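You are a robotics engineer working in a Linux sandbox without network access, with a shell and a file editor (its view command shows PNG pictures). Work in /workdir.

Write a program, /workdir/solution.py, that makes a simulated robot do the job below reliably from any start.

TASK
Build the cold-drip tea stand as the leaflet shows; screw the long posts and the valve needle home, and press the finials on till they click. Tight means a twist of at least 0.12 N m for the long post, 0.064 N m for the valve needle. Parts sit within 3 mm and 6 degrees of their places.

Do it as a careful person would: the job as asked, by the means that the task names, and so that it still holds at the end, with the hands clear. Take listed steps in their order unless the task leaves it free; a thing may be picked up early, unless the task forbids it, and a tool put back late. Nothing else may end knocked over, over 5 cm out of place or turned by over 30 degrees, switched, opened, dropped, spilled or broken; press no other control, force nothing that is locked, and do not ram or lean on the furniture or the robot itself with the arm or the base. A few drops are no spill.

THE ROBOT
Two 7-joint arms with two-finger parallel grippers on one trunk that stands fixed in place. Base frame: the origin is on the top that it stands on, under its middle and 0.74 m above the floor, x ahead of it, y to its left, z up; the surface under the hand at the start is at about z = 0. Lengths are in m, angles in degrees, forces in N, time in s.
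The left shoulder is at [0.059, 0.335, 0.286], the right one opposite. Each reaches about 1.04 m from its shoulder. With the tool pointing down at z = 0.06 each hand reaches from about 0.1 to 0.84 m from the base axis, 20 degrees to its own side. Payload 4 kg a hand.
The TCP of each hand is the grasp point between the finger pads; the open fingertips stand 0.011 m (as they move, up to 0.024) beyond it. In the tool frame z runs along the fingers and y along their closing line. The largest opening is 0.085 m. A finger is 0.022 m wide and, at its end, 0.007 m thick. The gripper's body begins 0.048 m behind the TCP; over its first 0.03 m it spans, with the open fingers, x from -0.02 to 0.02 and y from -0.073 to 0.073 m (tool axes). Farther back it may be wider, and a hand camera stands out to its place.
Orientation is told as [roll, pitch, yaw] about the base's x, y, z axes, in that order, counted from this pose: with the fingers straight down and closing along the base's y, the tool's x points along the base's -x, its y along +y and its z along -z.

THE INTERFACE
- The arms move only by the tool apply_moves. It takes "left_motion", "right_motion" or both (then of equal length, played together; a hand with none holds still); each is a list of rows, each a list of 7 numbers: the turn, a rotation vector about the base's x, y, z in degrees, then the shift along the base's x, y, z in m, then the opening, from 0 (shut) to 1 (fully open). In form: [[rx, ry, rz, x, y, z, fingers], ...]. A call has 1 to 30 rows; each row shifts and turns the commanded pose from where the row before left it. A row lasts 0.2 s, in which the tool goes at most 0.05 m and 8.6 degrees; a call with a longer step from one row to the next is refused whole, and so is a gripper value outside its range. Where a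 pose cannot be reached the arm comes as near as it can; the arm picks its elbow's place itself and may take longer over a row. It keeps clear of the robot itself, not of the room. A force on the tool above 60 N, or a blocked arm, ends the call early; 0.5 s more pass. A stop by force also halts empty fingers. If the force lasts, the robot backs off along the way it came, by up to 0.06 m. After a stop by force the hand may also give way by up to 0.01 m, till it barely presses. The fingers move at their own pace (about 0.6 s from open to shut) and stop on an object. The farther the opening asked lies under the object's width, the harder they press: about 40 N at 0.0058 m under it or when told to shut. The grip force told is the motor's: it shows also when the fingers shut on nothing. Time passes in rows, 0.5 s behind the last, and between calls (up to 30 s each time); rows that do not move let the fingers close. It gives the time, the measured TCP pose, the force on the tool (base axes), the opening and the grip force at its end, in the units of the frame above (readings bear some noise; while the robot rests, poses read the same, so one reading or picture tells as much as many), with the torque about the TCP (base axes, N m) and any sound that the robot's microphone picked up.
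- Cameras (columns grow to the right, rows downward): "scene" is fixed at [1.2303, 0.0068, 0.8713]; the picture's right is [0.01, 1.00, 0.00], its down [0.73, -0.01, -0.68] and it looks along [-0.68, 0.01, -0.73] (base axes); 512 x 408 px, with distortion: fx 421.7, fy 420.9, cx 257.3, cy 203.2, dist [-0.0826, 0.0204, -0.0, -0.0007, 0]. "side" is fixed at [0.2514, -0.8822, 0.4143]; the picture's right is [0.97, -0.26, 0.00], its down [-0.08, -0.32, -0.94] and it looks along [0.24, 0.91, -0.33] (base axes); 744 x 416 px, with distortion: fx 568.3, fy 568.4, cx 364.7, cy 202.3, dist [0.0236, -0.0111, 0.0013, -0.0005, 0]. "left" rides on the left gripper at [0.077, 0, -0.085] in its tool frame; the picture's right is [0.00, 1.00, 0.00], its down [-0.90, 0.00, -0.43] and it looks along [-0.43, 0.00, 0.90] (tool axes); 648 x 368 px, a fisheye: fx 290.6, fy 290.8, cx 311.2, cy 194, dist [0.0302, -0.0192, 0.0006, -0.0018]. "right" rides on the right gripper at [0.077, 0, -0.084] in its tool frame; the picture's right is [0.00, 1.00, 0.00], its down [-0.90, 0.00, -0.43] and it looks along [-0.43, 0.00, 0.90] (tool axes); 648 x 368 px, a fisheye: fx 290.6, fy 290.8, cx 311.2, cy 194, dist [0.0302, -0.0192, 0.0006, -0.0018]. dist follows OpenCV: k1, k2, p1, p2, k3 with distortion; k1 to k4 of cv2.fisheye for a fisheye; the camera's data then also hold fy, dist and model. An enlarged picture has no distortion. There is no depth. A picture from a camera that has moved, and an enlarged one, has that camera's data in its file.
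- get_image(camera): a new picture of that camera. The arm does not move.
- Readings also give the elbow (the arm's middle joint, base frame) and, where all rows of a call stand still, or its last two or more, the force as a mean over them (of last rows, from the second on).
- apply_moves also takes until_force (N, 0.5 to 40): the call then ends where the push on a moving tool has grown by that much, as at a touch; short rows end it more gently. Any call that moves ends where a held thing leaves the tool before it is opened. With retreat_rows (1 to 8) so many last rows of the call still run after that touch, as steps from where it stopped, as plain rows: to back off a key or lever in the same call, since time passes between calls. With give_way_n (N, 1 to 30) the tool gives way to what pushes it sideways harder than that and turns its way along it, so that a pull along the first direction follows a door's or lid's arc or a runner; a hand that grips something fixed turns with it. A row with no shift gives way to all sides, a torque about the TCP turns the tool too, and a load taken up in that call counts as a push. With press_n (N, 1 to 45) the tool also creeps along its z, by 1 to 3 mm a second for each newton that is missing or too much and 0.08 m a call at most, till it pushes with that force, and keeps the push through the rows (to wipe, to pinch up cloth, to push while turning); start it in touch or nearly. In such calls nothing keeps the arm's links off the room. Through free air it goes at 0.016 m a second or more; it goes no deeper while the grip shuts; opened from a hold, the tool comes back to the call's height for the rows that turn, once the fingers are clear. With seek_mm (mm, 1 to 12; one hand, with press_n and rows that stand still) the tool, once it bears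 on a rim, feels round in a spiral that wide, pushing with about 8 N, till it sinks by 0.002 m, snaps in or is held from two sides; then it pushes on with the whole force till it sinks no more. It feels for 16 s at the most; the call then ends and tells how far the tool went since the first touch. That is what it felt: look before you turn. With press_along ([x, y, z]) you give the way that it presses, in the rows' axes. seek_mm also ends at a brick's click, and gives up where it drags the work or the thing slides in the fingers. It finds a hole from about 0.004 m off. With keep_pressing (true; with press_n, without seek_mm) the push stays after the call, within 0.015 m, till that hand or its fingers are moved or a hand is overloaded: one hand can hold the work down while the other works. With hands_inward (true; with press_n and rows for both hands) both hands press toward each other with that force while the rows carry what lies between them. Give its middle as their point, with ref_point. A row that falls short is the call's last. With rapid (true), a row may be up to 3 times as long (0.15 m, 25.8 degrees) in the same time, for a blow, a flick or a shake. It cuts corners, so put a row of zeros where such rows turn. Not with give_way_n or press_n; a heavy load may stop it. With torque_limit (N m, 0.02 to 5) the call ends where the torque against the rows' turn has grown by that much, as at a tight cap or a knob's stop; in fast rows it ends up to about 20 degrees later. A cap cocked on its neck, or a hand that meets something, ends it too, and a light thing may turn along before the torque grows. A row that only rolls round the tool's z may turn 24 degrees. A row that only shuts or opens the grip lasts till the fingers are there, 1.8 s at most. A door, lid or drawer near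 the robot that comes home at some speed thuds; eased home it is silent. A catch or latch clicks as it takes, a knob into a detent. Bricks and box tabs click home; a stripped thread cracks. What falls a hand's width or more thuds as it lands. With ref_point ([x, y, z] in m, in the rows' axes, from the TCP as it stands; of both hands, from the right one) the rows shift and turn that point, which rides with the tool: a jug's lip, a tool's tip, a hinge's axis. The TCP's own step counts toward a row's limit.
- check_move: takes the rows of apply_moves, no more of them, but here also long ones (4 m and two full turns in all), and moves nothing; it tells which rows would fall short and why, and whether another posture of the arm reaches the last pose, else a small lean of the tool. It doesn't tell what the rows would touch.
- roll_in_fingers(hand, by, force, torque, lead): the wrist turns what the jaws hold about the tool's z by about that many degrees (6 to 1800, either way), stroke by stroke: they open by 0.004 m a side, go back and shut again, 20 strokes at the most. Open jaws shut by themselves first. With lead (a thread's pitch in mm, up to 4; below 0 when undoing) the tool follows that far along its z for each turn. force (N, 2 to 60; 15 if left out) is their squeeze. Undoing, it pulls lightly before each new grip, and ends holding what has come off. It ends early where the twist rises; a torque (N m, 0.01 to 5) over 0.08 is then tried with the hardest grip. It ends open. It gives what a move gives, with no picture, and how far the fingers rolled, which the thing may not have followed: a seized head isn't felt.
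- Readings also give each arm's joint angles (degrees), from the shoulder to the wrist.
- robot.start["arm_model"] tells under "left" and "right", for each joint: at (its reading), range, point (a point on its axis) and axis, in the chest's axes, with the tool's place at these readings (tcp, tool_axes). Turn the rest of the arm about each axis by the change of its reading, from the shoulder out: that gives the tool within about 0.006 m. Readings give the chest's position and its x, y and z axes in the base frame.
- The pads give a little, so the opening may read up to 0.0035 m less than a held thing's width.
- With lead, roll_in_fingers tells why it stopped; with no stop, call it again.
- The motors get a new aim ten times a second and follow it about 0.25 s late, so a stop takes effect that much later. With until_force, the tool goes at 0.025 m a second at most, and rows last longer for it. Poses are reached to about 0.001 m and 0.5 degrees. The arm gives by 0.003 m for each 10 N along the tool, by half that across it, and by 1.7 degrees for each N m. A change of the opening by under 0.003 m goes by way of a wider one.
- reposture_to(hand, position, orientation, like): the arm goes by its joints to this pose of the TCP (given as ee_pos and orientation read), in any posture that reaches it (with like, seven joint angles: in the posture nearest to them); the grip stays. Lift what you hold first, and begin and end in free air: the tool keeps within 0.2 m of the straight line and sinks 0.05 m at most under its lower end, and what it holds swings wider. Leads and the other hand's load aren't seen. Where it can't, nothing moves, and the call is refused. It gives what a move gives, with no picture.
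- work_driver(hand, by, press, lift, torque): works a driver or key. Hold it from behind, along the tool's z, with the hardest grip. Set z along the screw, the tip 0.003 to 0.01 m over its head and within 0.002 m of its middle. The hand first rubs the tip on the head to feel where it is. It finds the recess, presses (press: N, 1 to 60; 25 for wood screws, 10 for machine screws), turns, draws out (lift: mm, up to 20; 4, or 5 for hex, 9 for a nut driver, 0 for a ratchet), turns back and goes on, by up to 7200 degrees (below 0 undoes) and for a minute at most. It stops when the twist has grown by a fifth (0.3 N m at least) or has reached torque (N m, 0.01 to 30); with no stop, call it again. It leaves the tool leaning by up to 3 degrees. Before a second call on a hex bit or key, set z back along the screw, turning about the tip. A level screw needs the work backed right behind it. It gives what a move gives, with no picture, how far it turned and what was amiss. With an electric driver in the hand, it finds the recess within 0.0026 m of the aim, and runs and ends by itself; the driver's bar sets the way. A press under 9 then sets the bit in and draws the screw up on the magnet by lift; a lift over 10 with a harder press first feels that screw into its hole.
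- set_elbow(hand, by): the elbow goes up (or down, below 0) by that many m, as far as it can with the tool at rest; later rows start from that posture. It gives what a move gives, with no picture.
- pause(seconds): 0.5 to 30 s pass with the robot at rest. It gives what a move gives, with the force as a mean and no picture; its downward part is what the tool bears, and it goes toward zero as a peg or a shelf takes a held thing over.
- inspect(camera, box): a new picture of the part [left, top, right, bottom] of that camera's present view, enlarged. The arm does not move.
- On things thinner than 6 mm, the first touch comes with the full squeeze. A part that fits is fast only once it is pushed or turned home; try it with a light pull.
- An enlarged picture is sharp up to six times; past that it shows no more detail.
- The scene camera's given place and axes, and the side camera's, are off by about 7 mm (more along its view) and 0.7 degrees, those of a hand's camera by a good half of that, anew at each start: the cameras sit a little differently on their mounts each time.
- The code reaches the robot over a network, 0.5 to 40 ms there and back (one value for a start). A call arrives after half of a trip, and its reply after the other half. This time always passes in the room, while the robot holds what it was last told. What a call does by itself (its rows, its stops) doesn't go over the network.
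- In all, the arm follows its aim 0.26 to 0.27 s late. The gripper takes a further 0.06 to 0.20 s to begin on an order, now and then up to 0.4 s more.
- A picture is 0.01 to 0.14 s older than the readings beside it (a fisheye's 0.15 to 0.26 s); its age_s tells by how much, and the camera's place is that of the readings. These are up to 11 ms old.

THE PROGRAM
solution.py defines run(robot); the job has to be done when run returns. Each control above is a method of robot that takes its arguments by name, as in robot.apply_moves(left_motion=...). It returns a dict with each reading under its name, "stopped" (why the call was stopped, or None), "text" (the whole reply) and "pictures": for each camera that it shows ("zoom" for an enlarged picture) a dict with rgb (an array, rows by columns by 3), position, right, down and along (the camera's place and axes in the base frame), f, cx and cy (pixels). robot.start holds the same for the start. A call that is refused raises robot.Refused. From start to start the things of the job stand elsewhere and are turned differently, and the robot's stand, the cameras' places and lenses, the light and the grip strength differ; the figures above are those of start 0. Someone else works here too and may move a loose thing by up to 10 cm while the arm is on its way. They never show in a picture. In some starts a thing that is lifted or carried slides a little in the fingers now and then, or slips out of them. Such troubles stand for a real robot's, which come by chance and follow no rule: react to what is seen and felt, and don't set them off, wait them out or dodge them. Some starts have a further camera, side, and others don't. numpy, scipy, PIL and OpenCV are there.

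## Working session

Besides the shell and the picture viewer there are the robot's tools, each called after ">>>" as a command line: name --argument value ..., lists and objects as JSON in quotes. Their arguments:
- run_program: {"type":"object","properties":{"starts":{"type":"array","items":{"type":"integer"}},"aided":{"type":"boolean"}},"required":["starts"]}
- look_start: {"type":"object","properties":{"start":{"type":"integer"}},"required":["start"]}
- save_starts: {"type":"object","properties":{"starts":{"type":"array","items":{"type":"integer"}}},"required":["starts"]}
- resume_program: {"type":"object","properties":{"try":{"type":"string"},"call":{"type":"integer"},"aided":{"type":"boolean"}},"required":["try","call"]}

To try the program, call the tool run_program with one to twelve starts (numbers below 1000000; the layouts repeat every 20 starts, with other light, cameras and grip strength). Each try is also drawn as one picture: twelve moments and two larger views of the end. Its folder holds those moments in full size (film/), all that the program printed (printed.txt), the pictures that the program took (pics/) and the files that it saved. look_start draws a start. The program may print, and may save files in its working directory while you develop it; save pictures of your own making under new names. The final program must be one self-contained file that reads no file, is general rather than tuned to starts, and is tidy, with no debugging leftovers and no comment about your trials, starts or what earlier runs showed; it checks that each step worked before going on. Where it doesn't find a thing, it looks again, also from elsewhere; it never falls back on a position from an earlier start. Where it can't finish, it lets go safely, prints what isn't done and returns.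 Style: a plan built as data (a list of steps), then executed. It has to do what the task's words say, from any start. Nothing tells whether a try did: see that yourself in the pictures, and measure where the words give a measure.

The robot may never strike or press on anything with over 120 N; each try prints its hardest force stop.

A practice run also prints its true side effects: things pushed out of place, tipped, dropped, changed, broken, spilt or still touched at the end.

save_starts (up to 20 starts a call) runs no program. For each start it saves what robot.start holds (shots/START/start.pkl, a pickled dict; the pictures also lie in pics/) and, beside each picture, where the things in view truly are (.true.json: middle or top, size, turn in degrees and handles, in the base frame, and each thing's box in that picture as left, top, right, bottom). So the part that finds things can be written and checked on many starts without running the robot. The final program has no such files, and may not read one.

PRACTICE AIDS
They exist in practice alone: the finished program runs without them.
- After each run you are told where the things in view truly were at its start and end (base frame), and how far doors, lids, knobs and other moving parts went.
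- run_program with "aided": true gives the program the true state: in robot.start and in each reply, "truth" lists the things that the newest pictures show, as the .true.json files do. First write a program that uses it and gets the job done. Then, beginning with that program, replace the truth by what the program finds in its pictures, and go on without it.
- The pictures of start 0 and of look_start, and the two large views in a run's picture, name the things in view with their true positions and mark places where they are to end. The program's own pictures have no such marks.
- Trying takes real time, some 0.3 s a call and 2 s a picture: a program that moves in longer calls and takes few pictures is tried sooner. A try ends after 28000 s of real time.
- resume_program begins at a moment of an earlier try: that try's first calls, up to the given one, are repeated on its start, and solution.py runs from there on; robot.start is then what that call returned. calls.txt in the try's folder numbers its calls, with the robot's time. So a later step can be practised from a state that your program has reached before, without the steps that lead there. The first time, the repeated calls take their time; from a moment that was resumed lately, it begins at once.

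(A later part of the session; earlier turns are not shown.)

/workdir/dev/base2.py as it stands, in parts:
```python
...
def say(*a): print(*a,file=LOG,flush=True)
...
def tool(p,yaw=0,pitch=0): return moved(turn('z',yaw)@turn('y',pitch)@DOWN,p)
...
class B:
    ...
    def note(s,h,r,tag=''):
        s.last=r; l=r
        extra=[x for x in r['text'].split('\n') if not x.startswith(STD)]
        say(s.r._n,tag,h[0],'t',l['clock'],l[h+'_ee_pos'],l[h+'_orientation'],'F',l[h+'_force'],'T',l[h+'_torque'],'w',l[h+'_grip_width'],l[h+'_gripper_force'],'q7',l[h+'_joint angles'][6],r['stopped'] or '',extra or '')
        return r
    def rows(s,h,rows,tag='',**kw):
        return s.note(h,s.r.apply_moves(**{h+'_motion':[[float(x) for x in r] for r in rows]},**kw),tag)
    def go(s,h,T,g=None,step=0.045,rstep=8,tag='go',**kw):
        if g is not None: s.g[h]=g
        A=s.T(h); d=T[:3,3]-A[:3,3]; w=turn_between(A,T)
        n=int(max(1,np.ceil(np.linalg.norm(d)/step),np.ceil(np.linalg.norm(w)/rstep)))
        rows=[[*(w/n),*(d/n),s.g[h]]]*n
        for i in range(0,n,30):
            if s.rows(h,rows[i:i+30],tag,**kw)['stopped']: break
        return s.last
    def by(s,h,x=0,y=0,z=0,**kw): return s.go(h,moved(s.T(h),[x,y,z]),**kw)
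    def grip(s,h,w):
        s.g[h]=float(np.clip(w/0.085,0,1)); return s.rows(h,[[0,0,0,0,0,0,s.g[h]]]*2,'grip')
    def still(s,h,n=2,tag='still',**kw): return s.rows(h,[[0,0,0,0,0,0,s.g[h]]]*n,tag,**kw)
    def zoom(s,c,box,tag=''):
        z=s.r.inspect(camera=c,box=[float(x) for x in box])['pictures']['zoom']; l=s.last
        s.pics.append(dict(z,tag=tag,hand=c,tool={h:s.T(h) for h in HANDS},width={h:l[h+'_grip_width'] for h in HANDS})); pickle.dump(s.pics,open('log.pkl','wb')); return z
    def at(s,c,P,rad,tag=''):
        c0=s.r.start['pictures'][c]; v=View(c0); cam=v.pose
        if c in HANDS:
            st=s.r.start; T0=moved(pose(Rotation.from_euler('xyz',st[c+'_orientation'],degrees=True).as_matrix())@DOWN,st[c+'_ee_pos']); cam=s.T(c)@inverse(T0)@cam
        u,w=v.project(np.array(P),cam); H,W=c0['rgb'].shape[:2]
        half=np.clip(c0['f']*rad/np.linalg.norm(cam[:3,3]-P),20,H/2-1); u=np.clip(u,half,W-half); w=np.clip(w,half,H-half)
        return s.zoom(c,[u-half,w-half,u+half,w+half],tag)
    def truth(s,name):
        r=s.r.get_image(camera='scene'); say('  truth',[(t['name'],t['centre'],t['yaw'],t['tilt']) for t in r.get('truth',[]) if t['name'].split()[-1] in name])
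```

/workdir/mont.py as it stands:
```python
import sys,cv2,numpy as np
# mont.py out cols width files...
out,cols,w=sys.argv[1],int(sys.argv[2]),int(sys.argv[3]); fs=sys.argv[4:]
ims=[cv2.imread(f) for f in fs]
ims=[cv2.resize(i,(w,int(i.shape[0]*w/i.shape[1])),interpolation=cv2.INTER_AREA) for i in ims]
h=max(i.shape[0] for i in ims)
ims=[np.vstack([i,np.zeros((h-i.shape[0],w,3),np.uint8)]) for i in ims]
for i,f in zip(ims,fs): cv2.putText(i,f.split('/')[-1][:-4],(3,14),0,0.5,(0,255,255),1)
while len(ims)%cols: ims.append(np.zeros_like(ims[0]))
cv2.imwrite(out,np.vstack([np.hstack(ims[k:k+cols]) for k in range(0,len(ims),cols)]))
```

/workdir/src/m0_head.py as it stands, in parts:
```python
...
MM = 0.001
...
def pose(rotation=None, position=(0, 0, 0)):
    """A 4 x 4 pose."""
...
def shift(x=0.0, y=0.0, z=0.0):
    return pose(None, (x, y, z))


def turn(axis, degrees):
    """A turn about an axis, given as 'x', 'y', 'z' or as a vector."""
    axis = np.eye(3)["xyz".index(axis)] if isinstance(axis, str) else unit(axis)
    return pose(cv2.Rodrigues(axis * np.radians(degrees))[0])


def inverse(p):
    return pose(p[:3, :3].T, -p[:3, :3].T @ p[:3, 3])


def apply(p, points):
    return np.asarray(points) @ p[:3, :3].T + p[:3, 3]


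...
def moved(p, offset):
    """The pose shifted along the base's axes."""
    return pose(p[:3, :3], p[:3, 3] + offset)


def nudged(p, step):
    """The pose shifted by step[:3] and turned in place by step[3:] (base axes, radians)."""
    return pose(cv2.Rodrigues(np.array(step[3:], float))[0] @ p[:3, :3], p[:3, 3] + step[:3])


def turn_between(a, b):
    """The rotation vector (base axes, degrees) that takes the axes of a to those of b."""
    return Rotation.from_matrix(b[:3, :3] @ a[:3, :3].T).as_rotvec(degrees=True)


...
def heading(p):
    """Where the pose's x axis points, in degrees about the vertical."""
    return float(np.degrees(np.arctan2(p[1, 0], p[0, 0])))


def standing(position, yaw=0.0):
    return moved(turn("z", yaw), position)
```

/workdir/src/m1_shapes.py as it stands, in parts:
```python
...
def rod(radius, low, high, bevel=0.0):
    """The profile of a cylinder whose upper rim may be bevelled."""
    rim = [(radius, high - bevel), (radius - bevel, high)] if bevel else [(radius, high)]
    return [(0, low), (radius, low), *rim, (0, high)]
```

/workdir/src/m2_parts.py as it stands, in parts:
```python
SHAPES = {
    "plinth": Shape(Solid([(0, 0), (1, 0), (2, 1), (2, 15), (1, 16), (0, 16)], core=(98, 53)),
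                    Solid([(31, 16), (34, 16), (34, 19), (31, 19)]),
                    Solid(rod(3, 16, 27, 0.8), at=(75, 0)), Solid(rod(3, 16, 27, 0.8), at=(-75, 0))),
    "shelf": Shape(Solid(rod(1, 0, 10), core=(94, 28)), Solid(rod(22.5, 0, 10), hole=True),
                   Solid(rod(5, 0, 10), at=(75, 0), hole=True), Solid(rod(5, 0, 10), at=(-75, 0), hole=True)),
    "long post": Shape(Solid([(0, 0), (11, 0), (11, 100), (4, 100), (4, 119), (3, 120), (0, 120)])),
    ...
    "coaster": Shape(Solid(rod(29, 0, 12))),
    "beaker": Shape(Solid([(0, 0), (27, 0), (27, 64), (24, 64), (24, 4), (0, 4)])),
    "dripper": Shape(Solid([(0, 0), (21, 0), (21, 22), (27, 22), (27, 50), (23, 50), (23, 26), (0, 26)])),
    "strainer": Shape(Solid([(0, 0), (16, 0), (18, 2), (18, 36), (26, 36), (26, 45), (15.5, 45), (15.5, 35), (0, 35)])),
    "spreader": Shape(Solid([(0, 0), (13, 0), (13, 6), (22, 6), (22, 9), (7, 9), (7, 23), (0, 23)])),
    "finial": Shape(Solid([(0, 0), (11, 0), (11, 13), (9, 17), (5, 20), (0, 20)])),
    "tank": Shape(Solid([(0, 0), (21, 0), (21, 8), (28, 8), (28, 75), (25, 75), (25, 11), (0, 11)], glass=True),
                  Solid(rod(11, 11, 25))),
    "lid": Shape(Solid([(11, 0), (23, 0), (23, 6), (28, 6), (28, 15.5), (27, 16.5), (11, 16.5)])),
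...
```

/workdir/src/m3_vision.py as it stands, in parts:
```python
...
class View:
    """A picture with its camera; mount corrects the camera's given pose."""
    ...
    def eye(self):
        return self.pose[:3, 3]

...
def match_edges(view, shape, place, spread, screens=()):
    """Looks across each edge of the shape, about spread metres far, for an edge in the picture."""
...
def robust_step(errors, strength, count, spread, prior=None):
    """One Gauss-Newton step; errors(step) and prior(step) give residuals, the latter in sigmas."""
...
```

>>> run_program --starts '[0]' --aided true

```text
start 0: the program ran to its end; ended at 290 s after 43 calls; force stops 0; side effects: none; picture: runs/009_start0/film.png
truly, at the start (base frame, m): stand plinth middle [0.484, 0.053, 0.024], turned 45.0 degrees; cork coaster middle [0.803, 0.095, 0.016], turned 104.0 degrees; white beaker middle [0.549, -0.103, 0.042], turned 164.0 degrees; stand shelf middle [0.371, -0.18, 0.025], turned 45.0 degrees; short post middle [0.173, -0.102, 0.054], turned 109.0 degrees; stand shelf middle [0.433, -0.243, 0.025], turned 45.0 degrees; short post middle [0.419, 0.131, 0.054], turned 158.0 degrees; green dripper middle [0.555, 0.209, 0.035], turned 45.0 degrees; leaf strainer middle [0.795, 0.308, 0.023], turned 106.0 degrees; red spreader middle [0.673, 0.055, 0.022], turned -132.0 degrees; water tank middle [0.658, 0.209, 0.048], turned -144.0 degrees; tank lid middle [0.724, 0.386, 0.008], turned 56.0 degrees; long post middle [0.202, -0.131, 0.07], turned 45.0 degrees; brass finial middle [0.132, -0.158, 0.01], turned 173.0 degrees; long post middle [0.251, -0.081, 0.07], turned 45.0 degrees; brass finial middle [0.256, -0.181, 0.02], turned -144.0 degrees
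truly, at the end (base frame, m): stand plinth middle [0.484, 0.051, 0.024], turned 44.0 degrees; cork coaster middle [0.803, 0.095, 0.016], turned 104.0 degrees; white beaker middle [0.549, -0.103, 0.042], turned 164.0 degrees; stand shelf middle [0.371, -0.18, 0.025], turned 45.0 degrees; short post middle [0.173, -0.102, 0.054], turned 109.0 degrees; stand shelf middle [0.433, -0.243, 0.025], turned 45.0 degrees; short post middle [0.419, 0.131, 0.054], turned 158.0 degrees; green dripper middle [0.555, 0.209, 0.035], turned 45.0 degrees; leaf strainer middle [0.795, 0.308, 0.023], turned 106.0 degrees; red spreader middle [0.673, 0.055, 0.022], turned -132.0 degrees; water tank middle [0.658, 0.209, 0.048], turned -144.0 degrees; tank lid middle [0.724, 0.386, 0.008], turned 56.0 degrees; long post middle [0.43, -0.001, 0.086], turned 49.0 degrees; brass finial middle [0.132, -0.158, 0.01], turned 173.0 degrees; long post middle [0.538, 0.104, 0.086], turned 52.0 degrees; brass finial middle [0.256, -0.181, 0.02], turned -144.0 degrees
```

```bash
cd /workdir; d=$(ls -d runs/* | tail -1); cat $d/log.txt;  python3 mont.py pics/a.png 4 480 $d/pics/*zoom.png
```

```text
posix.uname_result(sysname='Linux', nodename='vm', release='7.3.0-fc-v770', version='#1 SMP PREEMPT_DYNAMIC Tue Jan  1 00:00:00 UTC 1980', machine='x86_64') /workdir/runs/009_start0 2
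2 go l t 2.3 [0.4488, 0.4496, 0.3485] [-0.2, 0.1, 60.2] F [1.2, -0.4, -0.6] T [0.05, 0.01, 0.0] w 0.085 0.1 q7 133.5  
3 go r t 4.3 [0.2493, -0.0818, 0.2007] [0.1, -0.1, -45.0] F [0.4, 0.2, -0.4] T [0.0, 0.03, -0.02] w 0.0423 0.1 q7 78.9  
4 go r t 5.3 [0.2505, -0.0815, 0.1403] [0.0, -0.1, -45.0] F [-0.2, 0.1, 0.3] T [-0.02, -0.03, 0.01] w 0.0423 0.1 q7 75.6  
5 go r t 6.4 [0.2495, -0.0804, 0.0913] [-0.2, 0.3, -45.0] F [0.2, 0.9, 1.0] T [-0.03, -0.01, -0.02] w 0.0423 0.0 q7 72.5  
6 grip r t 7.8 [0.2494, -0.0805, 0.0914] [-0.2, 0.3, -45.0] F [-0.3, -0.4, 0.2] T [-0.02, 0.02, 0.02] w 0.0217 39.8 q7 72.5  
7 go r t 8.9 [0.25, -0.0811, 0.112] [-0.1, 0.3, -45.0] F [0.4, 1.0, -1.0] T [0.01, -0.04, 0.0] w 0.0217 40.1 q7 73.9  
8 go r t 10.1 [0.2506, -0.081, 0.2313] [-0.2, 0.3, -45.0] F [0.1, 0.2, -0.7] T [-0.01, 0.02, 0.02] w 0.0217 39.8 q7 80.2  
10 go r t 12.4 [0.5374, 0.1055, 0.2302] [-0.1, 0.0, -45.0] F [0.4, 0.1, -0.7] T [-0.02, -0.03, -0.04] w 0.0217 40.3 q7 89.3  
11 go r t 13.6 [0.5374, 0.1051, 0.1252] [0.1, 0.0, -45.0] F [0.4, -0.2, 0.3] T [0.0, 0.01, -0.02] w 0.0217 40.1 q7 88.0  
12 go r t 14.3 [0.5358, 0.106, 0.1243] [-0.1, 0.0, -45.0] F [-0.5, 0.0, 0.0] T [0.01, -0.04, -0.01] w 0.0217 40.4 q7 87.8  
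14 touch r t 16.4 [0.5357, 0.1062, 0.1128] [0.3, 0.2, -45.0] F [3.4, 4.2, -6.0] T [0.29, -0.24, -0.02] w 0.0217 39.8 q7 87.8 stopped in row 7 (right hand): the force on the tool changed by as much as was asked; the commanded pose now lies on the row's line, as far along as the tool got ["stopped in row 7 (right hand): the force on the tool changed by as much as was asked; the commanded pose now lies on the row's line, as far along as the tool got"]
16 seek r t 33.8 [0.5367, 0.1061, 0.1109] [-0.6, -1.0, -44.6] F [2.3, 4.4, 8.0] T [0.31, -0.09, 0.05] w 0.0217 40.0 q7 87.3  ['the right tool went since the first touch: [-0.0002, 0.0003, -0.0007]']
17 roll r t 83.1 [0.5371, 0.1045, 0.1097] [1.5, 1.1, 136.5] F [0.2, -0.5, 0.4] T [-0.02, 0.0, -0.04] w 0.0325 0.0 q7 -79.4  ['fingers rolled: 720.0', 'strokes: 5']
  truth [('stand plinth', [0.484, 0.052, 0.024], 44.0, 0), ('short post', [0.173, -0.102, 0.054], 109.0, 0), ('short post', [0.419, 0.131, 0.054], 158.0, 0), ('long post', [0.202, -0.131, 0.07], 45.0, 0), ('long post', [0.538, 0.104, 0.088], 45.0, 0)]
19 roll r t 149.8 [0.5379, 0.104, 0.1095] [0.4, -0.9, -156.4] F [0.0, 0.3, -0.8] T [0.04, -0.02, 0.0] w 0.0325 0.1 q7 -19.2 the twist at the wrist rose to the torque asked for ['fingers rolled: 684.0', 'strokes: 7', 'stopped: the twist at the wrist rose to the torque asked for']
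  truth [('stand plinth', [0.484, 0.051, 0.024], 44.0, 0), ('short post', [0.173, -0.102, 0.054], 109.0, 0), ('short post', [0.419, 0.131, 0.054], 158.0, 0), ('long post', [0.202, -0.131, 0.07], 45.0, 0), ('long post', [0.538, 0.104, 0.086], 52.0, 0)]
22 grip r t 151.0 [0.5379, 0.104, 0.1095] [0.4, -0.9, -156.4] F [0.8, -0.2, 0.1] T [0.01, 0.02, 0.01] w 0.0404 0.1 q7 -19.2  
23 go r t 152.2 [0.5368, 0.1048, 0.2094] [0.3, -0.9, -156.4] F [-0.1, 0.4, -0.5] T [-0.02, 0.02, 0.0] w 0.0404 0.0 q7 -19.1  
24 go r t 155.7 [0.2014, -0.1319, 0.1998] [0.4, 0.0, -44.7] F [0.5, 0.3, -0.4] T [0.0, -0.01, 0.02] w 0.0422 0.1 q7 80.9  
25 go r t 156.6 [0.1993, -0.1311, 0.14] [-0.4, 0.0, -44.8] F [-0.2, 0.0, 0.6] T [0.01, -0.03, 0.0] w 0.0422 0.0 q7 70.4  
26 go r t 157.8 [0.2015, -0.132, 0.0921] [0.2, 0.0, -45.4] F [-0.8, -0.5, 0.3] T [0.01, 0.01, 0.01] w 0.0422 0.1 q7 59.6  
27 grip r t 159.1 [0.2014, -0.132, 0.0923] [0.3, 0.0, -45.4] F [-1.0, 0.0, 0.6] T [0.01, -0.02, 0.0] w 0.022 39.8 q7 59.6  
28 go r t 160.3 [0.2016, -0.1316, 0.112] [0.2, 0.0, -45.4] F [-0.4, -0.1, 0.0] T [-0.01, -0.02, 0.01] w 0.022 39.5 q7 63.9  
29 go r t 161.5 [0.2016, -0.1325, 0.2326] [0.2, 0.0, -45.4] F [0.3, -0.8, -1.1] T [-0.01, 0.0, 0.01] w 0.022 39.6 q7 84.0  
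30 go r t 163.4 [0.4312, -0.0, 0.2297] [0.1, -0.1, -44.8] F [-0.8, -0.4, -0.8] T [0.01, 0.01, 0.01] w 0.022 40.0 q7 82.0  
31 go r t 164.5 [0.4294, 0.0008, 0.1261] [0.0, -0.1, -44.8] F [1.0, 1.2, -1.2] T [-0.02, 0.0, 0.01] w 0.022 39.3 q7 78.4  
32 go r t 165.3 [0.4301, 0.0003, 0.1246] [0.0, -0.1, -45.3] F [-0.2, -0.2, -1.1] T [0.02, -0.01, 0.05] w 0.022 39.9 q7 78.0  
34 touch r t 167.1 [0.4308, 0.0001, 0.1181] [0.0, -0.2, -45.3] F [0.0, -0.8, -0.2] T [-0.05, -0.04, -0.01] w 0.022 39.7 q7 77.7 stopped in row 6 (right hand): the force on the tool changed by as much as was asked; the commanded pose now lies on the row's line, as far along as the tool got ["stopped in row 6 (right hand): the force on the tool changed by as much as was asked; the commanded pose now lies on the row's line, as far along as the tool got"]
36 seek r t 171.3 [0.4312, -0.0014, 0.1123] [-0.2, 1.0, -45.5] F [-0.6, -0.2, 1.8] T [-0.04, 0.03, -0.01] w 0.022 39.7 q7 78.6 stopped in row 2 (right hand): it sank and bears again, or is held from two sides; the commanded pose is now the measured one ['the right tool went since the first touch: [0.0005, -0.0021, -0.0057]', 'stopped in row 2 (right hand): it sank and bears again, or is held from two sides; the commanded pose is now the measured one']
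37 roll r t 219.7 [0.4299, -0.0004, 0.1111] [0.0, -1.9, 134.2] F [0.1, 0.0, -1.0] T [0.0, -0.02, -0.01] w 0.0323 0.0 q7 -74.1  ['fingers rolled: 720.0', 'strokes: 5']
  truth [('stand plinth', [0.484, 0.052, 0.024], 44.0, 0), ('short post', [0.173, -0.102, 0.054], 109.0, 0), ('short post', [0.419, 0.131, 0.054], 158.0, 0), ('long post', [0.43, -0.001, 0.088], 44.0, 0), ('long post', [0.538, 0.104, 0.086], 52.0, 0)]
39 roll r t 287.8 [0.4302, -0.0014, 0.1098] [-0.5, -0.7, -152.2] F [0.1, 0.0, 0.3] T [0.02, 0.0, 0.01] w 0.0323 0.0 q7 -15.9 the twist at the wrist rose to the torque asked for ['fingers rolled: 686.0', 'strokes: 7', 'stopped: the twist at the wrist rose to the torque asked for']
  truth [('stand plinth', [0.484, 0.051, 0.024], 44.0, 0), ('short post', [0.173, -0.102, 0.054], 109.0, 0), ('short post', [0.419, 0.131, 0.054], 158.0, 0), ('long post', [0.43, -0.001, 0.086], 49.0, 0), ('long post', [0.538, 0.104, 0.086], 52.0, 0)]
42 grip r t 289.1 [0.4302, -0.0014, 0.1098] [-0.5, -0.7, -152.2] F [-0.1, 0.6, 0.3] T [0.0, -0.01, -0.01] w 0.0403 0.0 q7 -15.9  
43 go r t 290.4 [0.4308, -0.0031, 0.2094] [-0.5, -0.7, -152.2] F [-0.5, -0.1, 0.6] T [-0.01, 0.02, -0.01] w 0.0403 0.1 q7 -15.3  
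  truth [('stand plinth', [0.484, 0.051, 0.024], 44.0, 0), ('short post', [0.173, -0.102, 0.054], 109.0, 0), ('short post', [0.419, 0.131, 0.054], 158.0, 0), ('long post', [0.43, -0.001, 0.086], 49.0, 0), ('long post', [0.538, 0.104, 0.086], 52.0, 0)]
```

View /workdir/pics/a.png

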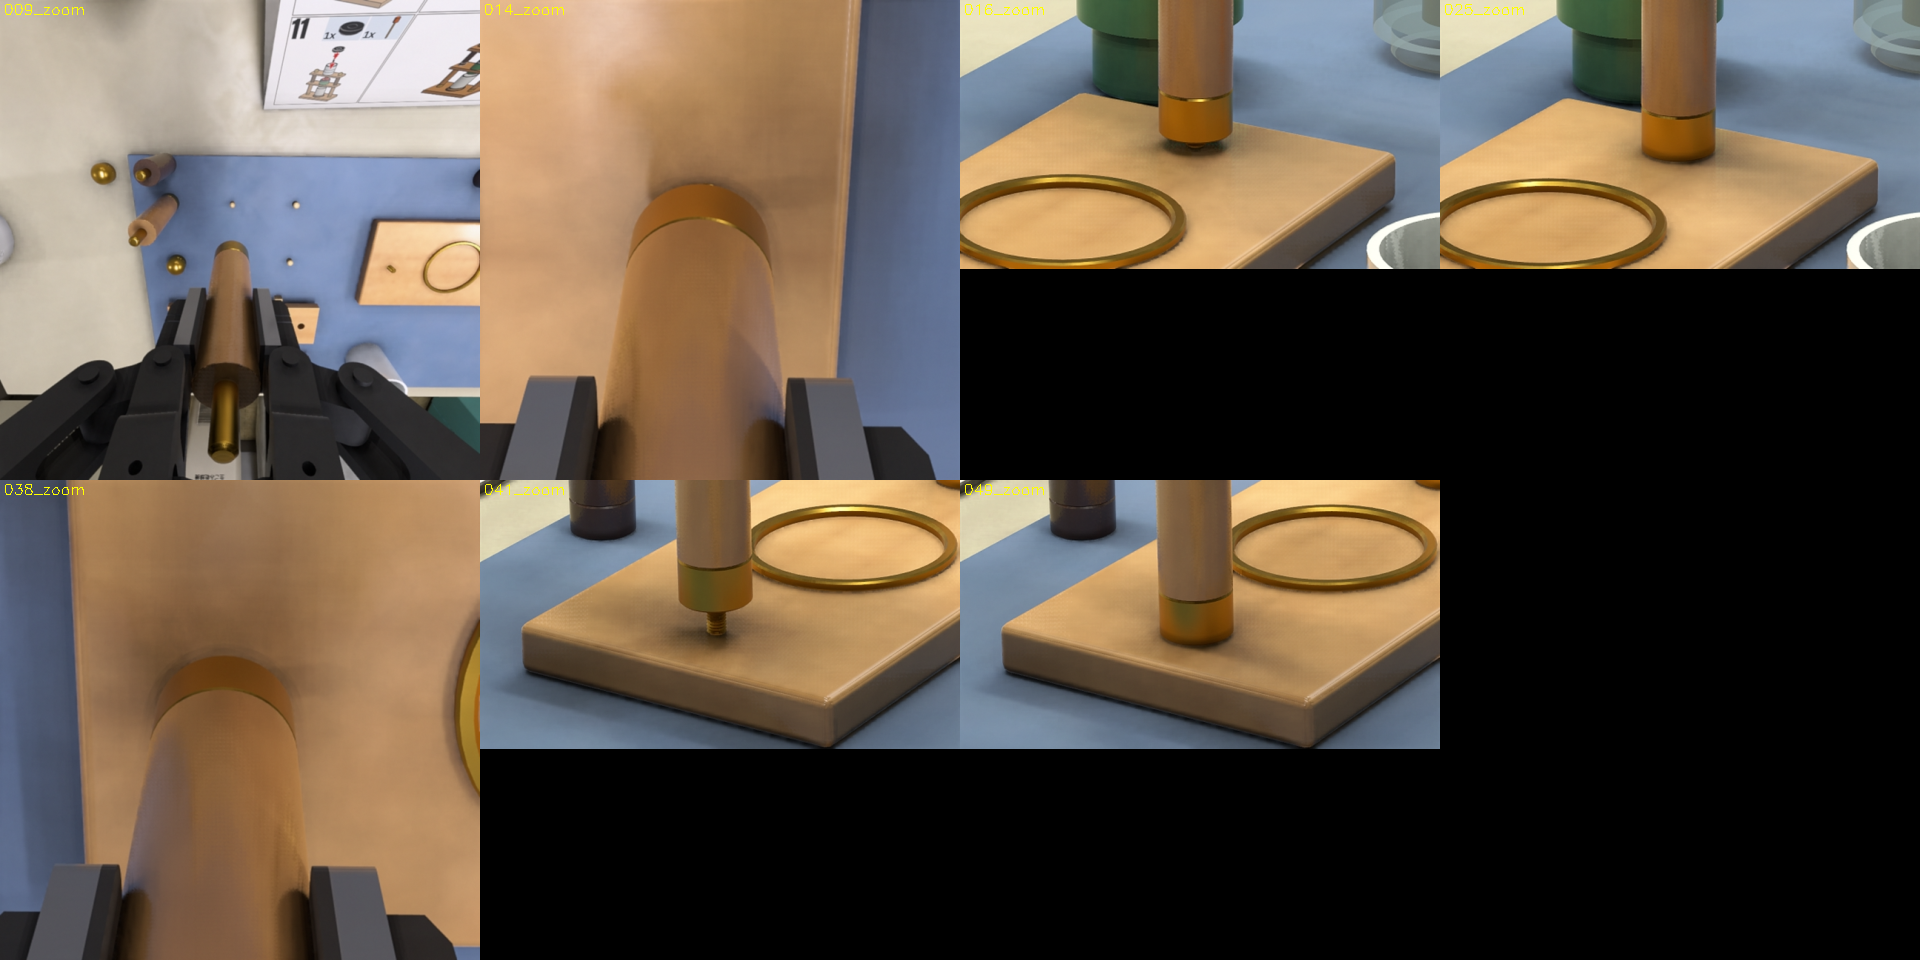

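```bash
cd /workdir
python3 - <<'E'
import re
s=open('/workdir/src/m2_parts.py').read()
s=s.replace('[(0, 0), (1, 0), (2, 1), (2, 15), (1, 16), (0, 16)], core=(98, 53)','[(0, 0), (2, 1.5), (2, 14.8), (0.8, 16), (0, 16)], core=(98, 53)')
s=s.replace('rod(22.5, 0, 10)','rod(23, 0, 10)').replace('rod(5, 0, 10)','rod(4.6, 0, 10)')
s=s.replace('(0, 0), (21, 0), (21, 22), (27, 22), (27, 50)','(0, 0), (21.7, 0), (21.7, 24), (27, 24), (27, 50)')
s=s.replace('(16, 0), (18, 2), (18, 36), (26, 36), (26, 45), (15.5, 45), (15.5, 35), (0, 35)','(15.5, 0), (17.5, 2), (17.5, 36.5), (26, 36.5), (26, 44.7), (15.5, 44.7), (15.5, 35.5), (0, 35.5)')
s=s.replace('(0, 0), (21, 0), (21, 8), (28, 8), (28, 75), (25, 75), (25, 11), (0, 11)','(0, 0), (21, 0), (21, 9), (28, 9), (28, 75), (25, 75), (25, 12), (0, 12)').replace('rod(11, 11, 25)','rod(11.7, 12, 26)')
s=s.replace('(24, 4), (0, 4)','(24, 5), (0, 5)')
open('/workdir/src/m2_parts.py','w').write(s)
E
cat >> src/m3_vision.py <<'E'
def fit_pose(shape, views, start, sigma, frame=None, spreads=(3, 2, 1.5, 1, 0.6, 0.4), screens=()):
    """Lays the shape on the pictures' edges; returns its pose and the share of its edges that were found.

    sigma tells how far it may shift (mm) and turn (degrees) from start, along the axes of frame.
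    """
    frame = pose(None, apply(start, shape.middle)) if frame is None else frame
    scale = np.maximum(sigma, 1e-3) * np.repeat([MM, np.pi / 180], 3)
    local, state = inverse(frame) @ start, np.zeros(6)

    def placed(step):
        return frame @ nudged(np.eye(4), state + step) @ local

    for spread in spreads:
        matches = [match_edges(view, shape, placed(0), spread * MM, screens) for view in views]
        strength = np.concatenate([m.strength for m in matches])
        if len(strength) < 8:
            return start, 0.0

        def errors(step):
            return np.concatenate([m.errors(placed(step)) for m in matches])

        for _ in range(2):
            state = state + robust_step(errors, strength, 6, spread * MM, lambda step: (state + step) / scale)
    limit = np.concatenate([np.maximum(0.6 * MM, 0.9 * m.metres) for m in matches])
    return placed(0), float(np.mean(np.minimum(2 * strength, 1) * (np.abs(errors(0)) < limit)))


E
cat > dev/e3.py <<'E'
def expA(robot,b):
    mounts=pickle.load(open('/workdir/dev/mounts0.pkl','rb'))
    PL=standing([0.48356,0.05283,0.01],44.5); h='right'
    park={'left':tool([0.45,0.45,0.35],60),'right':tool([0.35,-0.4,0.35],-45)}
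    b.go('left',park['left'])
    for k,(xy,sx) in enumerate((([0.2501,-0.0815],75),([0.2007,-0.1311],-75))):
        b.go(h,tool([*xy,0.2],-45),g=0.5); b.go(h,tool([*xy,0.092],-45))
        b.grip(h,0); b.by(h,z=0.14)
        S=apply(PL,[sx*MM,0,0.027])
        b.go(h,tool([*S[:2],0.23],-45)); b.go(h,tool(S+[0,0,0.082+0.006],-45))
        b.by(h,z=-0.015,step=0.003,until_force=8,tag='touch')
        b.still(h,2,'seek',press_n=8,seek_mm=2)
        r=b.note(h,robot.roll_in_fingers(hand=h,by=1800,lead=1,torque=0.3 if k else 0.25),'roll')
        b.grip(h,0.04); b.by(h,z=0.1)
    b.truth('post plinth')
    def plinth(h,yaw,z):
        b.go(h,tool([*(PL[:2,3]-turn('z',yaw)[:2,0]*0.05),z],yaw)); b.still(h,1)
        v=View(b.at(h,PL[:3,3],0.12,'plinth'),mounts[h])
        p,q=fit_pose(SHAPES['plinth'],[v],PL,[10,10,0,0,0,5]); say('  plinth',p[:3,3]*1000,heading(p),q); return p
    def job(h,name,xyz,yaw,pitch,gz,w,sx,zf,pyaw,force=5,after=None):
        sh=SHAPES[name]; P=standing(xyz,44.5); safe=max(0.2,zf+gz+0.05,0.16+gz)
        G=tool(np.array(xyz)+[0,0,gz],yaw,pitch)
        b.go(h,moved(b.T(h),[0,0,max(0,safe-b.T(h)[2,3])]),g=min(1,(w+0.022)/0.085))
        b.go(h,moved(G,[0,0,0.12])); b.go(h,moved(G,[0,0,0.015])); b.go(h,G,step=0.01); b.grip(h,0)
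        rel=inverse(b.T(h))@P; rel[1,3]+=-apply(rel,[0,0,gz])[1]
        b.by(h,z=0.12); b.still(h,1)
        T=b.T(h); v=View(b.at(h,apply(T@rel,sh.middle),sh.reach*1.2,name),mounts[h])
        p,q=fit_pose(sh,[v],T@rel,[3,.5,3,1,4,1],frame=T); r2=inverse(T)@p; say('  inhand',name,(r2[:3,3]-rel[:3,3])*1000,turn_between(rel,r2),q,'rel',r2[:3,3]*1000)
        if name!='needle' and q>0.3: rel=r2
        goal=pl[h]@shift(sx*MM,0,zf-0.01)
        Tg=min((goal@turn('z',a)@inverse(rel) for a in (range(0,360,3) if name!='shelf' else (0,180))),key=lambda t:np.linalg.norm(turn_between(t,tool([0,0,0],pyaw,pitch))))
        top=max(Tg[2,3]+0.04,0.165+gz,state['top']+gz+0.02)
        mid=b.T(h); mid[:2,3]=0.75*mid[:2,3]+0.25*Tg[:2,3]; mid[2,3]=top; b.go(h,mid)
        b.go(h,moved(Tg,[0,0,top-Tg[2,3]]))
        clear={'shelf':.025,'dripper':.03,'strainer':.042,'short post':.016,'tank':.015,'needle':.025}.get(name,.012)
        b.go(h,moved(Tg,[0,0,clear])); b.go(h,moved(Tg,[0,0,clear]))
        b.by(h,z=-clear-0.004,step=0.003,until_force=force,tag='touch'); say('  ERR',name,(b.T(h)[:3,3]-Tg[:3,3])*1000)
        if b.T(h)[2,3]-Tg[2,3]>0.0015 and name not in('finial','needle'):
            b.still(h,2,'seek',press_n=8,seek_mm=3); say('  ERR',name,(b.T(h)[:3,3]-Tg[:3,3])*1000)
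        if after: after(Tg)
        b.grip(h,w+0.012); b.by(h,z=0.06); b.truth(name); state['top']=max(state['top'],zf+sh.height)
        b.at('side',apply(goal,sh.middle),0.1,name)
    state={'top':0.146}; pl={}
    pl['right']=plinth('right',-45,0.3); b.go('right',park['right']); pl['left']=plinth('left',45,0.3)
    job('left','coaster',[.80305,.0939,.01],0,-15,0.004+0.019+0.002,.058,0,.026,-5)
    b.go('left',park['left'])
    job('right','beaker',[.548,-.1035,.01],-45,0,0.06,.054,0,.038,-10)
    job('right','shelf',[.3706,-.1802,.02],-135.5,0,0.018,.058,0,.126,-135)
    b.go('right',park['right'])
    job('left','dripper',[.5552,.2081,.01],45,0,0.05,.054,0,.112,45)
    job('left','strainer',[.7951,.3081,0],10,-15,0.06,.052,0,.1255,45)
    job('left','spreader',[.6731,.0544,.01],10,0,0.036,.014,0,.164,45)
    b.go('left',park['left'])
    job('right','short post',[.4185,.1308,.01],-45,0,0.065,.022,75,.136,-45)
    job('right','short post',[.1722,-.1025,.01],-135,0,0.065,.022,-75,.136,-45)
    job('right','shelf',[.4327,-.2432,.02],-135.5,0,0.018,.058,0,.206,-135)
    def press(Tg):
        for f in (10,20,30):
            b.still('right',6,'press',press_n=f); say('  ERR',(b.T('right')[:3,3]-Tg[:3,3])*1000)
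        b.by('right',z=0.008)
    job('right','finial',[.2551,-.1813,.01],-135,0,0.028,.022,75,.216,-45,after=press)
    job('right','finial',[.1312,-.1585,.0],-135,0,0.028,.022,-75,.216,-45,force=35)
    b.go('right',park['right'])
    job('left','tank',[.6579,.2087,.01],10,0,0.07,.056,0,.207,45)
    job('left','needle',[.7745,.222,.0149],10,-10,0.085,.018,0,.215,45)
    b.at('side',apply(PL,[0,0,.25]),0.05,'end')
def expB(robot,b):
    h='right'; b.go('left',tool([0.45,0.45,0.35],60))
    b.go(h,tool([0.5,-0.1,0.25],-45))
    for k in range(3): b.still(h,1)
    for d in ([.0003,0,0],[-.0003,0,0],[0,.0003,0],[0,-.0003,0],[0,0,-.002],[0,0,.002]):
        for k in range(5): b.rows(h,[[0,0,0,*d,1]],str(d))
    for k in range(3):
        b.rows(h,[[0,0,0,0,0,-.005,1]]*4,'down'); b.still(h,1)
    for k in range(3): b.rows(h,[[0,0,0,0,0,.005,1]]*4,'up')
    for w in (0.085,0.07,0.056,0.022,0.0):
        b.go(h,tool([0.68,-0.04,0.06],-45),g=w/0.085); b.still(h,2); b.by(h,z=-0.05,step=0.002,until_force=3,tag='mat'); b.still(h,3); b.by(h,z=0.03)
    b.go(h,tool([0.45,-0.2,0.3],-45),g=1)
    for yaw,w in ((-15,.085),(-15,.022),(-105,.085),(-105,.056),(-105,.022)):
        b.go(h,tool([0.42,-0.2,0.3],yaw),g=w/0.085); b.still(h,3); b.at('side',[0.42,-0.2,0.38],0.13,'hand')
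        if yaw==-105: b.zoom(h,[130,0,498,368],'fingers')
def expC(robot,b):
    h='left'; b.go('right',tool([0.3,-0.45,0.35],-45))
    for name,xyz,yaw,pitch,gz,w in (('spreader',[.6731,.0544,.01],10,0,0.036,.014),('lid',[.7243,.3854,0],10,0,0.029,.056),('strainer',[.7951,.3081,0],10,-15,0.06,.052),('tank',[.6579,.2087,.01],10,0,0.07,.056),('dripper',[.5552,.2081,.01],45,0,0.06,.054),('needle',[.7745,.222,.0149],10,-10,0.09,.018)):
        G=tool(np.array(xyz)+[0,0,gz],yaw,pitch)
        b.go(h,moved(G,[0,0,0.12]),g=min(1,(w+0.022)/0.085)); b.go(h,G); b.grip(h,0); b.by(h,z=0.12)
        b.go(h,tool([0.45,-0.05,0.37],-15,pitch)); b.still(h,1); b.at('side',[0.45,-0.05,0.37-gz/2],0.05,name); b.at(h,[0.45,-0.05,0.37-gz/2],0.06,name)
        if name=='needle': b.at('scene',[.7745,.222,.03],0.05,'holder'); return
        b.go(h,moved(G,[0,0,0.14])); b.go(h,moved(G,[0,0,0.001])); b.grip(h,w+0.02); b.by(h,z=0.14)
def expD(robot,b):
    h='right'; b.go('left',tool([0.45,0.45,0.35],60)); G=tool([.4836,.0528,.026+0.0175],-45.5)
    b.go(h,moved(G,[0,0,.12])); b.go(h,moved(G,[0,0,.004])); b.grip(h,0.078); b.by(h,z=-0.02,step=.002,until_force=3); b.by(h,z=0.0035); b.grip(h,0); b.still(h,3); b.at('side',G[:3,3],0.05)
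    b.by(h,z=0.03,step=.005); b.still(h,3); b.truth('plinth'); b.at('side',G[:3,3],0.1)
    b.go(h,moved(turn('z',0)@tool([.45,.0,.075],-70),[0,0,0])); b.still(h,3); b.truth('plinth')
    b.by(h,z=-0.05,step=.004,until_force=5); b.grip(h,.085); b.by(h,z=.1); b.truth('plinth')
def run(robot):
    b=B(robot); n=int(os.getcwd().split('start')[-1])
    {0:expA,20:expB,40:expC,60:expD}[n](robot,b)
E
cat src/m0_head.py src/m1_shapes.py src/m2_parts.py src/m3_vision.py dev/base2.py dev/e3.py > solution.py; sed -i "s/extra=\[x for x in r\['text'\].split('\\\\n') if not x.startswith(STD)\]/extra=[x for x in r['text'].split('\\\\n') if not x.startswith(STD+('stopped',))]/; s/r\['stopped'\] or ''/(r['stopped'] or '')[:100]/" solution.py dev/base2.py; grep -n "extra" solution.py
```

```text
387:        extra=[x for x in r['text'].split('\n') if not x.startswith(STD+('stopped',))]
388:        say(s.r._n,tag,h[0],'t',l['clock'],l[h+'_ee_pos'],l[h+'_orientation'],'F',l[h+'_force'],'T',l[h+'_torque'],'w',l[h+'_grip_width'],l[h+'_gripper_force'],'q7',l[h+'_joint angles'][6],(r['stopped'] or '')[:100],extra or '')
```

>>> run_program --starts '[0,20,40,60]' --aided true

```text
start 0: the program ran to its end; ended at 355 s after 265 calls; force stops 0; side effects: none; picture: runs/010_start0/film.png
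truly, at the start (base frame, m): stand plinth middle [0.484, 0.053, 0.024], turned 45.0 degrees; cork coaster middle [0.803, 0.095, 0.016], turned 104.0 degrees; white beaker middle [0.549, -0.103, 0.042], turned 164.0 degrees; stand shelf middle [0.371, -0.18, 0.025], turned 45.0 degrees; short post middle [0.173, -0.102, 0.054], turned 109.0 degrees; stand shelf middle [0.433, -0.243, 0.025], turned 45.0 degrees; short post middle [0.419, 0.131, 0.054], turned 158.0 degrees; green dripper middle [0.555, 0.209, 0.035], turned 45.0 degrees; leaf strainer middle [0.795, 0.308, 0.023], turned 106.0 degrees; red spreader middle [0.673, 0.055, 0.022], turned -132.0 degrees; water tank middle [0.658, 0.209, 0.048], turned -144.0 degrees; tank lid middle [0.724, 0.386, 0.008], turned 56.0 degrees; long post middle [0.202, -0.131, 0.07], turned 45.0 degrees; brass finial middle [0.132, -0.158, 0.01], turned 173.0 degrees; long post middle [0.251, -0.081, 0.07], turned 45.0 degrees; brass finial middle [0.256, -0.181, 0.02], turned -144.0 degrees
truly, at the end (base frame, m): stand plinth middle [0.484, 0.053, 0.024], turned 45.0 degrees; cork coaster middle [0.483, 0.053, 0.032], turned 98.0 degrees; white beaker middle [0.549, -0.103, 0.042], turned 164.0 degrees; stand shelf middle [0.371, -0.18, 0.025], turned 45.0 degrees; short post middle [0.173, -0.102, 0.054], turned 109.0 degrees; stand shelf middle [0.433, -0.243, 0.025], turned 45.0 degrees; short post middle [0.419, 0.131, 0.054], turned 158.0 degrees; green dripper middle [0.573, 0.026, 0.037], turned 157.0 degrees; leaf strainer middle [0.483, 0.054, 0.06], turned 149.0 degrees; red spreader middle [0.483, 0.054, 0.088], turned -102.0 degrees; water tank middle [0.484, 0.053, 0.137], turned -107.0 degrees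; tank lid middle [0.724, 0.386, 0.008], turned 56.0 degrees; long post middle [0.278, -0.138, 0.021], turned 78.0 degrees; brass finial middle [0.132, -0.158, 0.01], turned 173.0 degrees; long post middle [0.538, 0.106, 0.087], turned 135.0 degrees; brass finial middle [0.256, -0.181, 0.02], turned -144.0 degrees

start 20: the program ran to its end; ended at 101 s after 88 calls; force stops 0; side effects: none; picture: runs/010_start20/film.png
truly, at the start (base frame, m): stand plinth middle [0.484, 0.053, 0.024], turned 45.0 degrees; cork coaster middle [0.803, 0.095, 0.016], turned 104.0 degrees; white beaker middle [0.549, -0.103, 0.042], turned 164.0 degrees; stand shelf middle [0.371, -0.18, 0.025], turned 45.0 degrees; short post middle [0.173, -0.102, 0.054], turned 109.0 degrees; stand shelf middle [0.433, -0.243, 0.025], turned 45.0 degrees; short post middle [0.419, 0.131, 0.054], turned 158.0 degrees; green dripper middle [0.555, 0.209, 0.035], turned 45.0 degrees; leaf strainer middle [0.795, 0.308, 0.023], turned 106.0 degrees; red spreader middle [0.673, 0.055, 0.022], turned -132.0 degrees; water tank middle [0.658, 0.209, 0.048], turned -144.0 degrees; tank lid middle [0.724, 0.386, 0.008], turned 56.0 degrees; long post middle [0.202, -0.131, 0.07], turned 45.0 degrees; brass finial middle [0.132, -0.158, 0.01], turned 173.0 degrees; long post middle [0.251, -0.081, 0.07], turned 45.0 degrees; brass finial middle [0.256, -0.181, 0.02], turned -144.0 degrees
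truly, at the end (base frame, m): stand plinth middle [0.484, 0.053, 0.024], turned 45.0 degrees; cork coaster middle [0.803, 0.095, 0.016], turned 104.0 degrees; white beaker middle [0.549, -0.103, 0.042], turned 164.0 degrees; stand shelf middle [0.371, -0.18, 0.025], turned 45.0 degrees; short post middle [0.173, -0.102, 0.054], turned 109.0 degrees; stand shelf middle [0.433, -0.243, 0.025], turned 45.0 degrees; short post middle [0.419, 0.131, 0.054], turned 158.0 degrees; green dripper middle [0.555, 0.209, 0.035], turned 45.0 degrees; leaf strainer middle [0.795, 0.308, 0.023], turned 106.0 degrees; red spreader middle [0.673, 0.055, 0.022], turned -132.0 degrees; water tank middle [0.658, 0.209, 0.048], turned -144.0 degrees; tank lid middle [0.724, 0.386, 0.008], turned 56.0 degrees; long post middle [0.202, -0.131, 0.07], turned 45.0 degrees; brass finial middle [0.132, -0.158, 0.01], turned 173.0 degrees; long post middle [0.251, -0.081, 0.07], turned 45.0 degrees; brass finial middle [0.256, -0.181, 0.02], turned -144.0 degrees

start 40: the program ran to its end; ended at 99 s after 70 calls; force stops 0; side effects: drip needle is still touched; picture: runs/010_start40/film.png
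truly, at the start (base frame, m): stand plinth middle [0.484, 0.053, 0.024], turned 45.0 degrees; cork coaster middle [0.803, 0.095, 0.016], turned 104.0 degrees; white beaker middle [0.549, -0.103, 0.042], turned 164.0 degrees; stand shelf middle [0.371, -0.18, 0.025], turned 45.0 degrees; short post middle [0.173, -0.102, 0.054], turned 109.0 degrees; stand shelf middle [0.433, -0.243, 0.025], turned 45.0 degrees; short post middle [0.419, 0.131, 0.054], turned 158.0 degrees; green dripper middle [0.555, 0.209, 0.035], turned 45.0 degrees; leaf strainer middle [0.795, 0.308, 0.023], turned 106.0 degrees; red spreader middle [0.673, 0.055, 0.022], turned -132.0 degrees; water tank middle [0.658, 0.209, 0.048], turned -144.0 degrees; tank lid middle [0.724, 0.386, 0.008], turned 56.0 degrees; long post middle [0.202, -0.131, 0.07], turned 45.0 degrees; brass finial middle [0.132, -0.158, 0.01], turned 173.0 degrees; long post middle [0.251, -0.081, 0.07], turned 45.0 degrees; brass finial middle [0.256, -0.181, 0.02], turned -144.0 degrees
truly, at the end (base frame, m): stand plinth middle [0.484, 0.053, 0.024], turned 45.0 degrees; cork coaster middle [0.803, 0.095, 0.016], turned 104.0 degrees; white beaker middle [0.549, -0.103, 0.042], turned 164.0 degrees; stand shelf middle [0.371, -0.18, 0.025], turned 45.0 degrees; short post middle [0.173, -0.102, 0.054], turned 109.0 degrees; stand shelf middle [0.433, -0.243, 0.025], turned 45.0 degrees; short post middle [0.419, 0.131, 0.054], turned 158.0 degrees; green dripper middle [0.556, 0.208, 0.035], turned 53.0 degrees; leaf strainer middle [0.79, 0.307, 0.023], turned 110.0 degrees; red spreader middle [0.673, 0.053, 0.022], turned -135.0 degrees; water tank middle [0.728, 0.21, 0.05], turned -148.0 degrees;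 tank lid middle [0.728, 0.382, 0.008], turned 56.0 degrees; long post middle [0.202, -0.131, 0.07], turned 45.0 degrees; brass finial middle [0.132, -0.158, 0.01], turned 173.0 degrees; long post middle [0.251, -0.081, 0.07], turned 45.0 degrees; brass finial middle [0.256, -0.181, 0.02], turned -144.0 degrees

start 60: the program ran to its end; ended at 23 s after 20 calls; force stops 0; side effects: none; picture: runs/010_start60/film.png
truly, at the start (base frame, m): stand plinth middle [0.484, 0.053, 0.024], turned 45.0 degrees; cork coaster middle [0.803, 0.095, 0.016], turned 104.0 degrees; white beaker middle [0.549, -0.103, 0.042], turned 164.0 degrees; stand shelf middle [0.371, -0.18, 0.025], turned 45.0 degrees; short post middle [0.173, -0.102, 0.054], turned 109.0 degrees; stand shelf middle [0.433, -0.243, 0.025], turned 45.0 degrees; short post middle [0.419, 0.131, 0.054], turned 158.0 degrees; green dripper middle [0.555, 0.209, 0.035], turned 45.0 degrees; leaf strainer middle [0.795, 0.308, 0.023], turned 106.0 degrees; red spreader middle [0.673, 0.055, 0.022], turned -132.0 degrees; water tank middle [0.658, 0.209, 0.048], turned -144.0 degrees; tank lid middle [0.724, 0.386, 0.008], turned 56.0 degrees; long post middle [0.202, -0.131, 0.07], turned 45.0 degrees; brass finial middle [0.132, -0.158, 0.01], turned 173.0 degrees; long post middle [0.251, -0.081, 0.07], turned 45.0 degrees; brass finial middle [0.256, -0.181, 0.02], turned -144.0 degrees
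truly, at the end (base frame, m): stand plinth middle [0.45, 0.0, 0.024], turned 21.0 degrees; cork coaster middle [0.803, 0.095, 0.016], turned 104.0 degrees; white beaker middle [0.549, -0.103, 0.042], turned 164.0 degrees; stand shelf middle [0.371, -0.18, 0.025], turned 45.0 degrees; short post middle [0.173, -0.102, 0.054], turned 109.0 degrees; stand shelf middle [0.433, -0.243, 0.025], turned 45.0 degrees; short post middle [0.419, 0.131, 0.054], turned 158.0 degrees; green dripper middle [0.555, 0.209, 0.035], turned 45.0 degrees; leaf strainer middle [0.795, 0.308, 0.023], turned 106.0 degrees; red spreader middle [0.673, 0.055, 0.022], turned -132.0 degrees; water tank middle [0.658, 0.209, 0.048], turned -144.0 degrees; tank lid middle [0.724, 0.386, 0.008], turned 56.0 degrees; long post middle [0.202, -0.131, 0.07], turned 45.0 degrees; brass finial middle [0.132, -0.158, 0.01], turned 173.0 degrees; long post middle [0.251, -0.081, 0.07], turned 45.0 degrees; brass finial middle [0.256, -0.181, 0.02], turned -144.0 degrees
```

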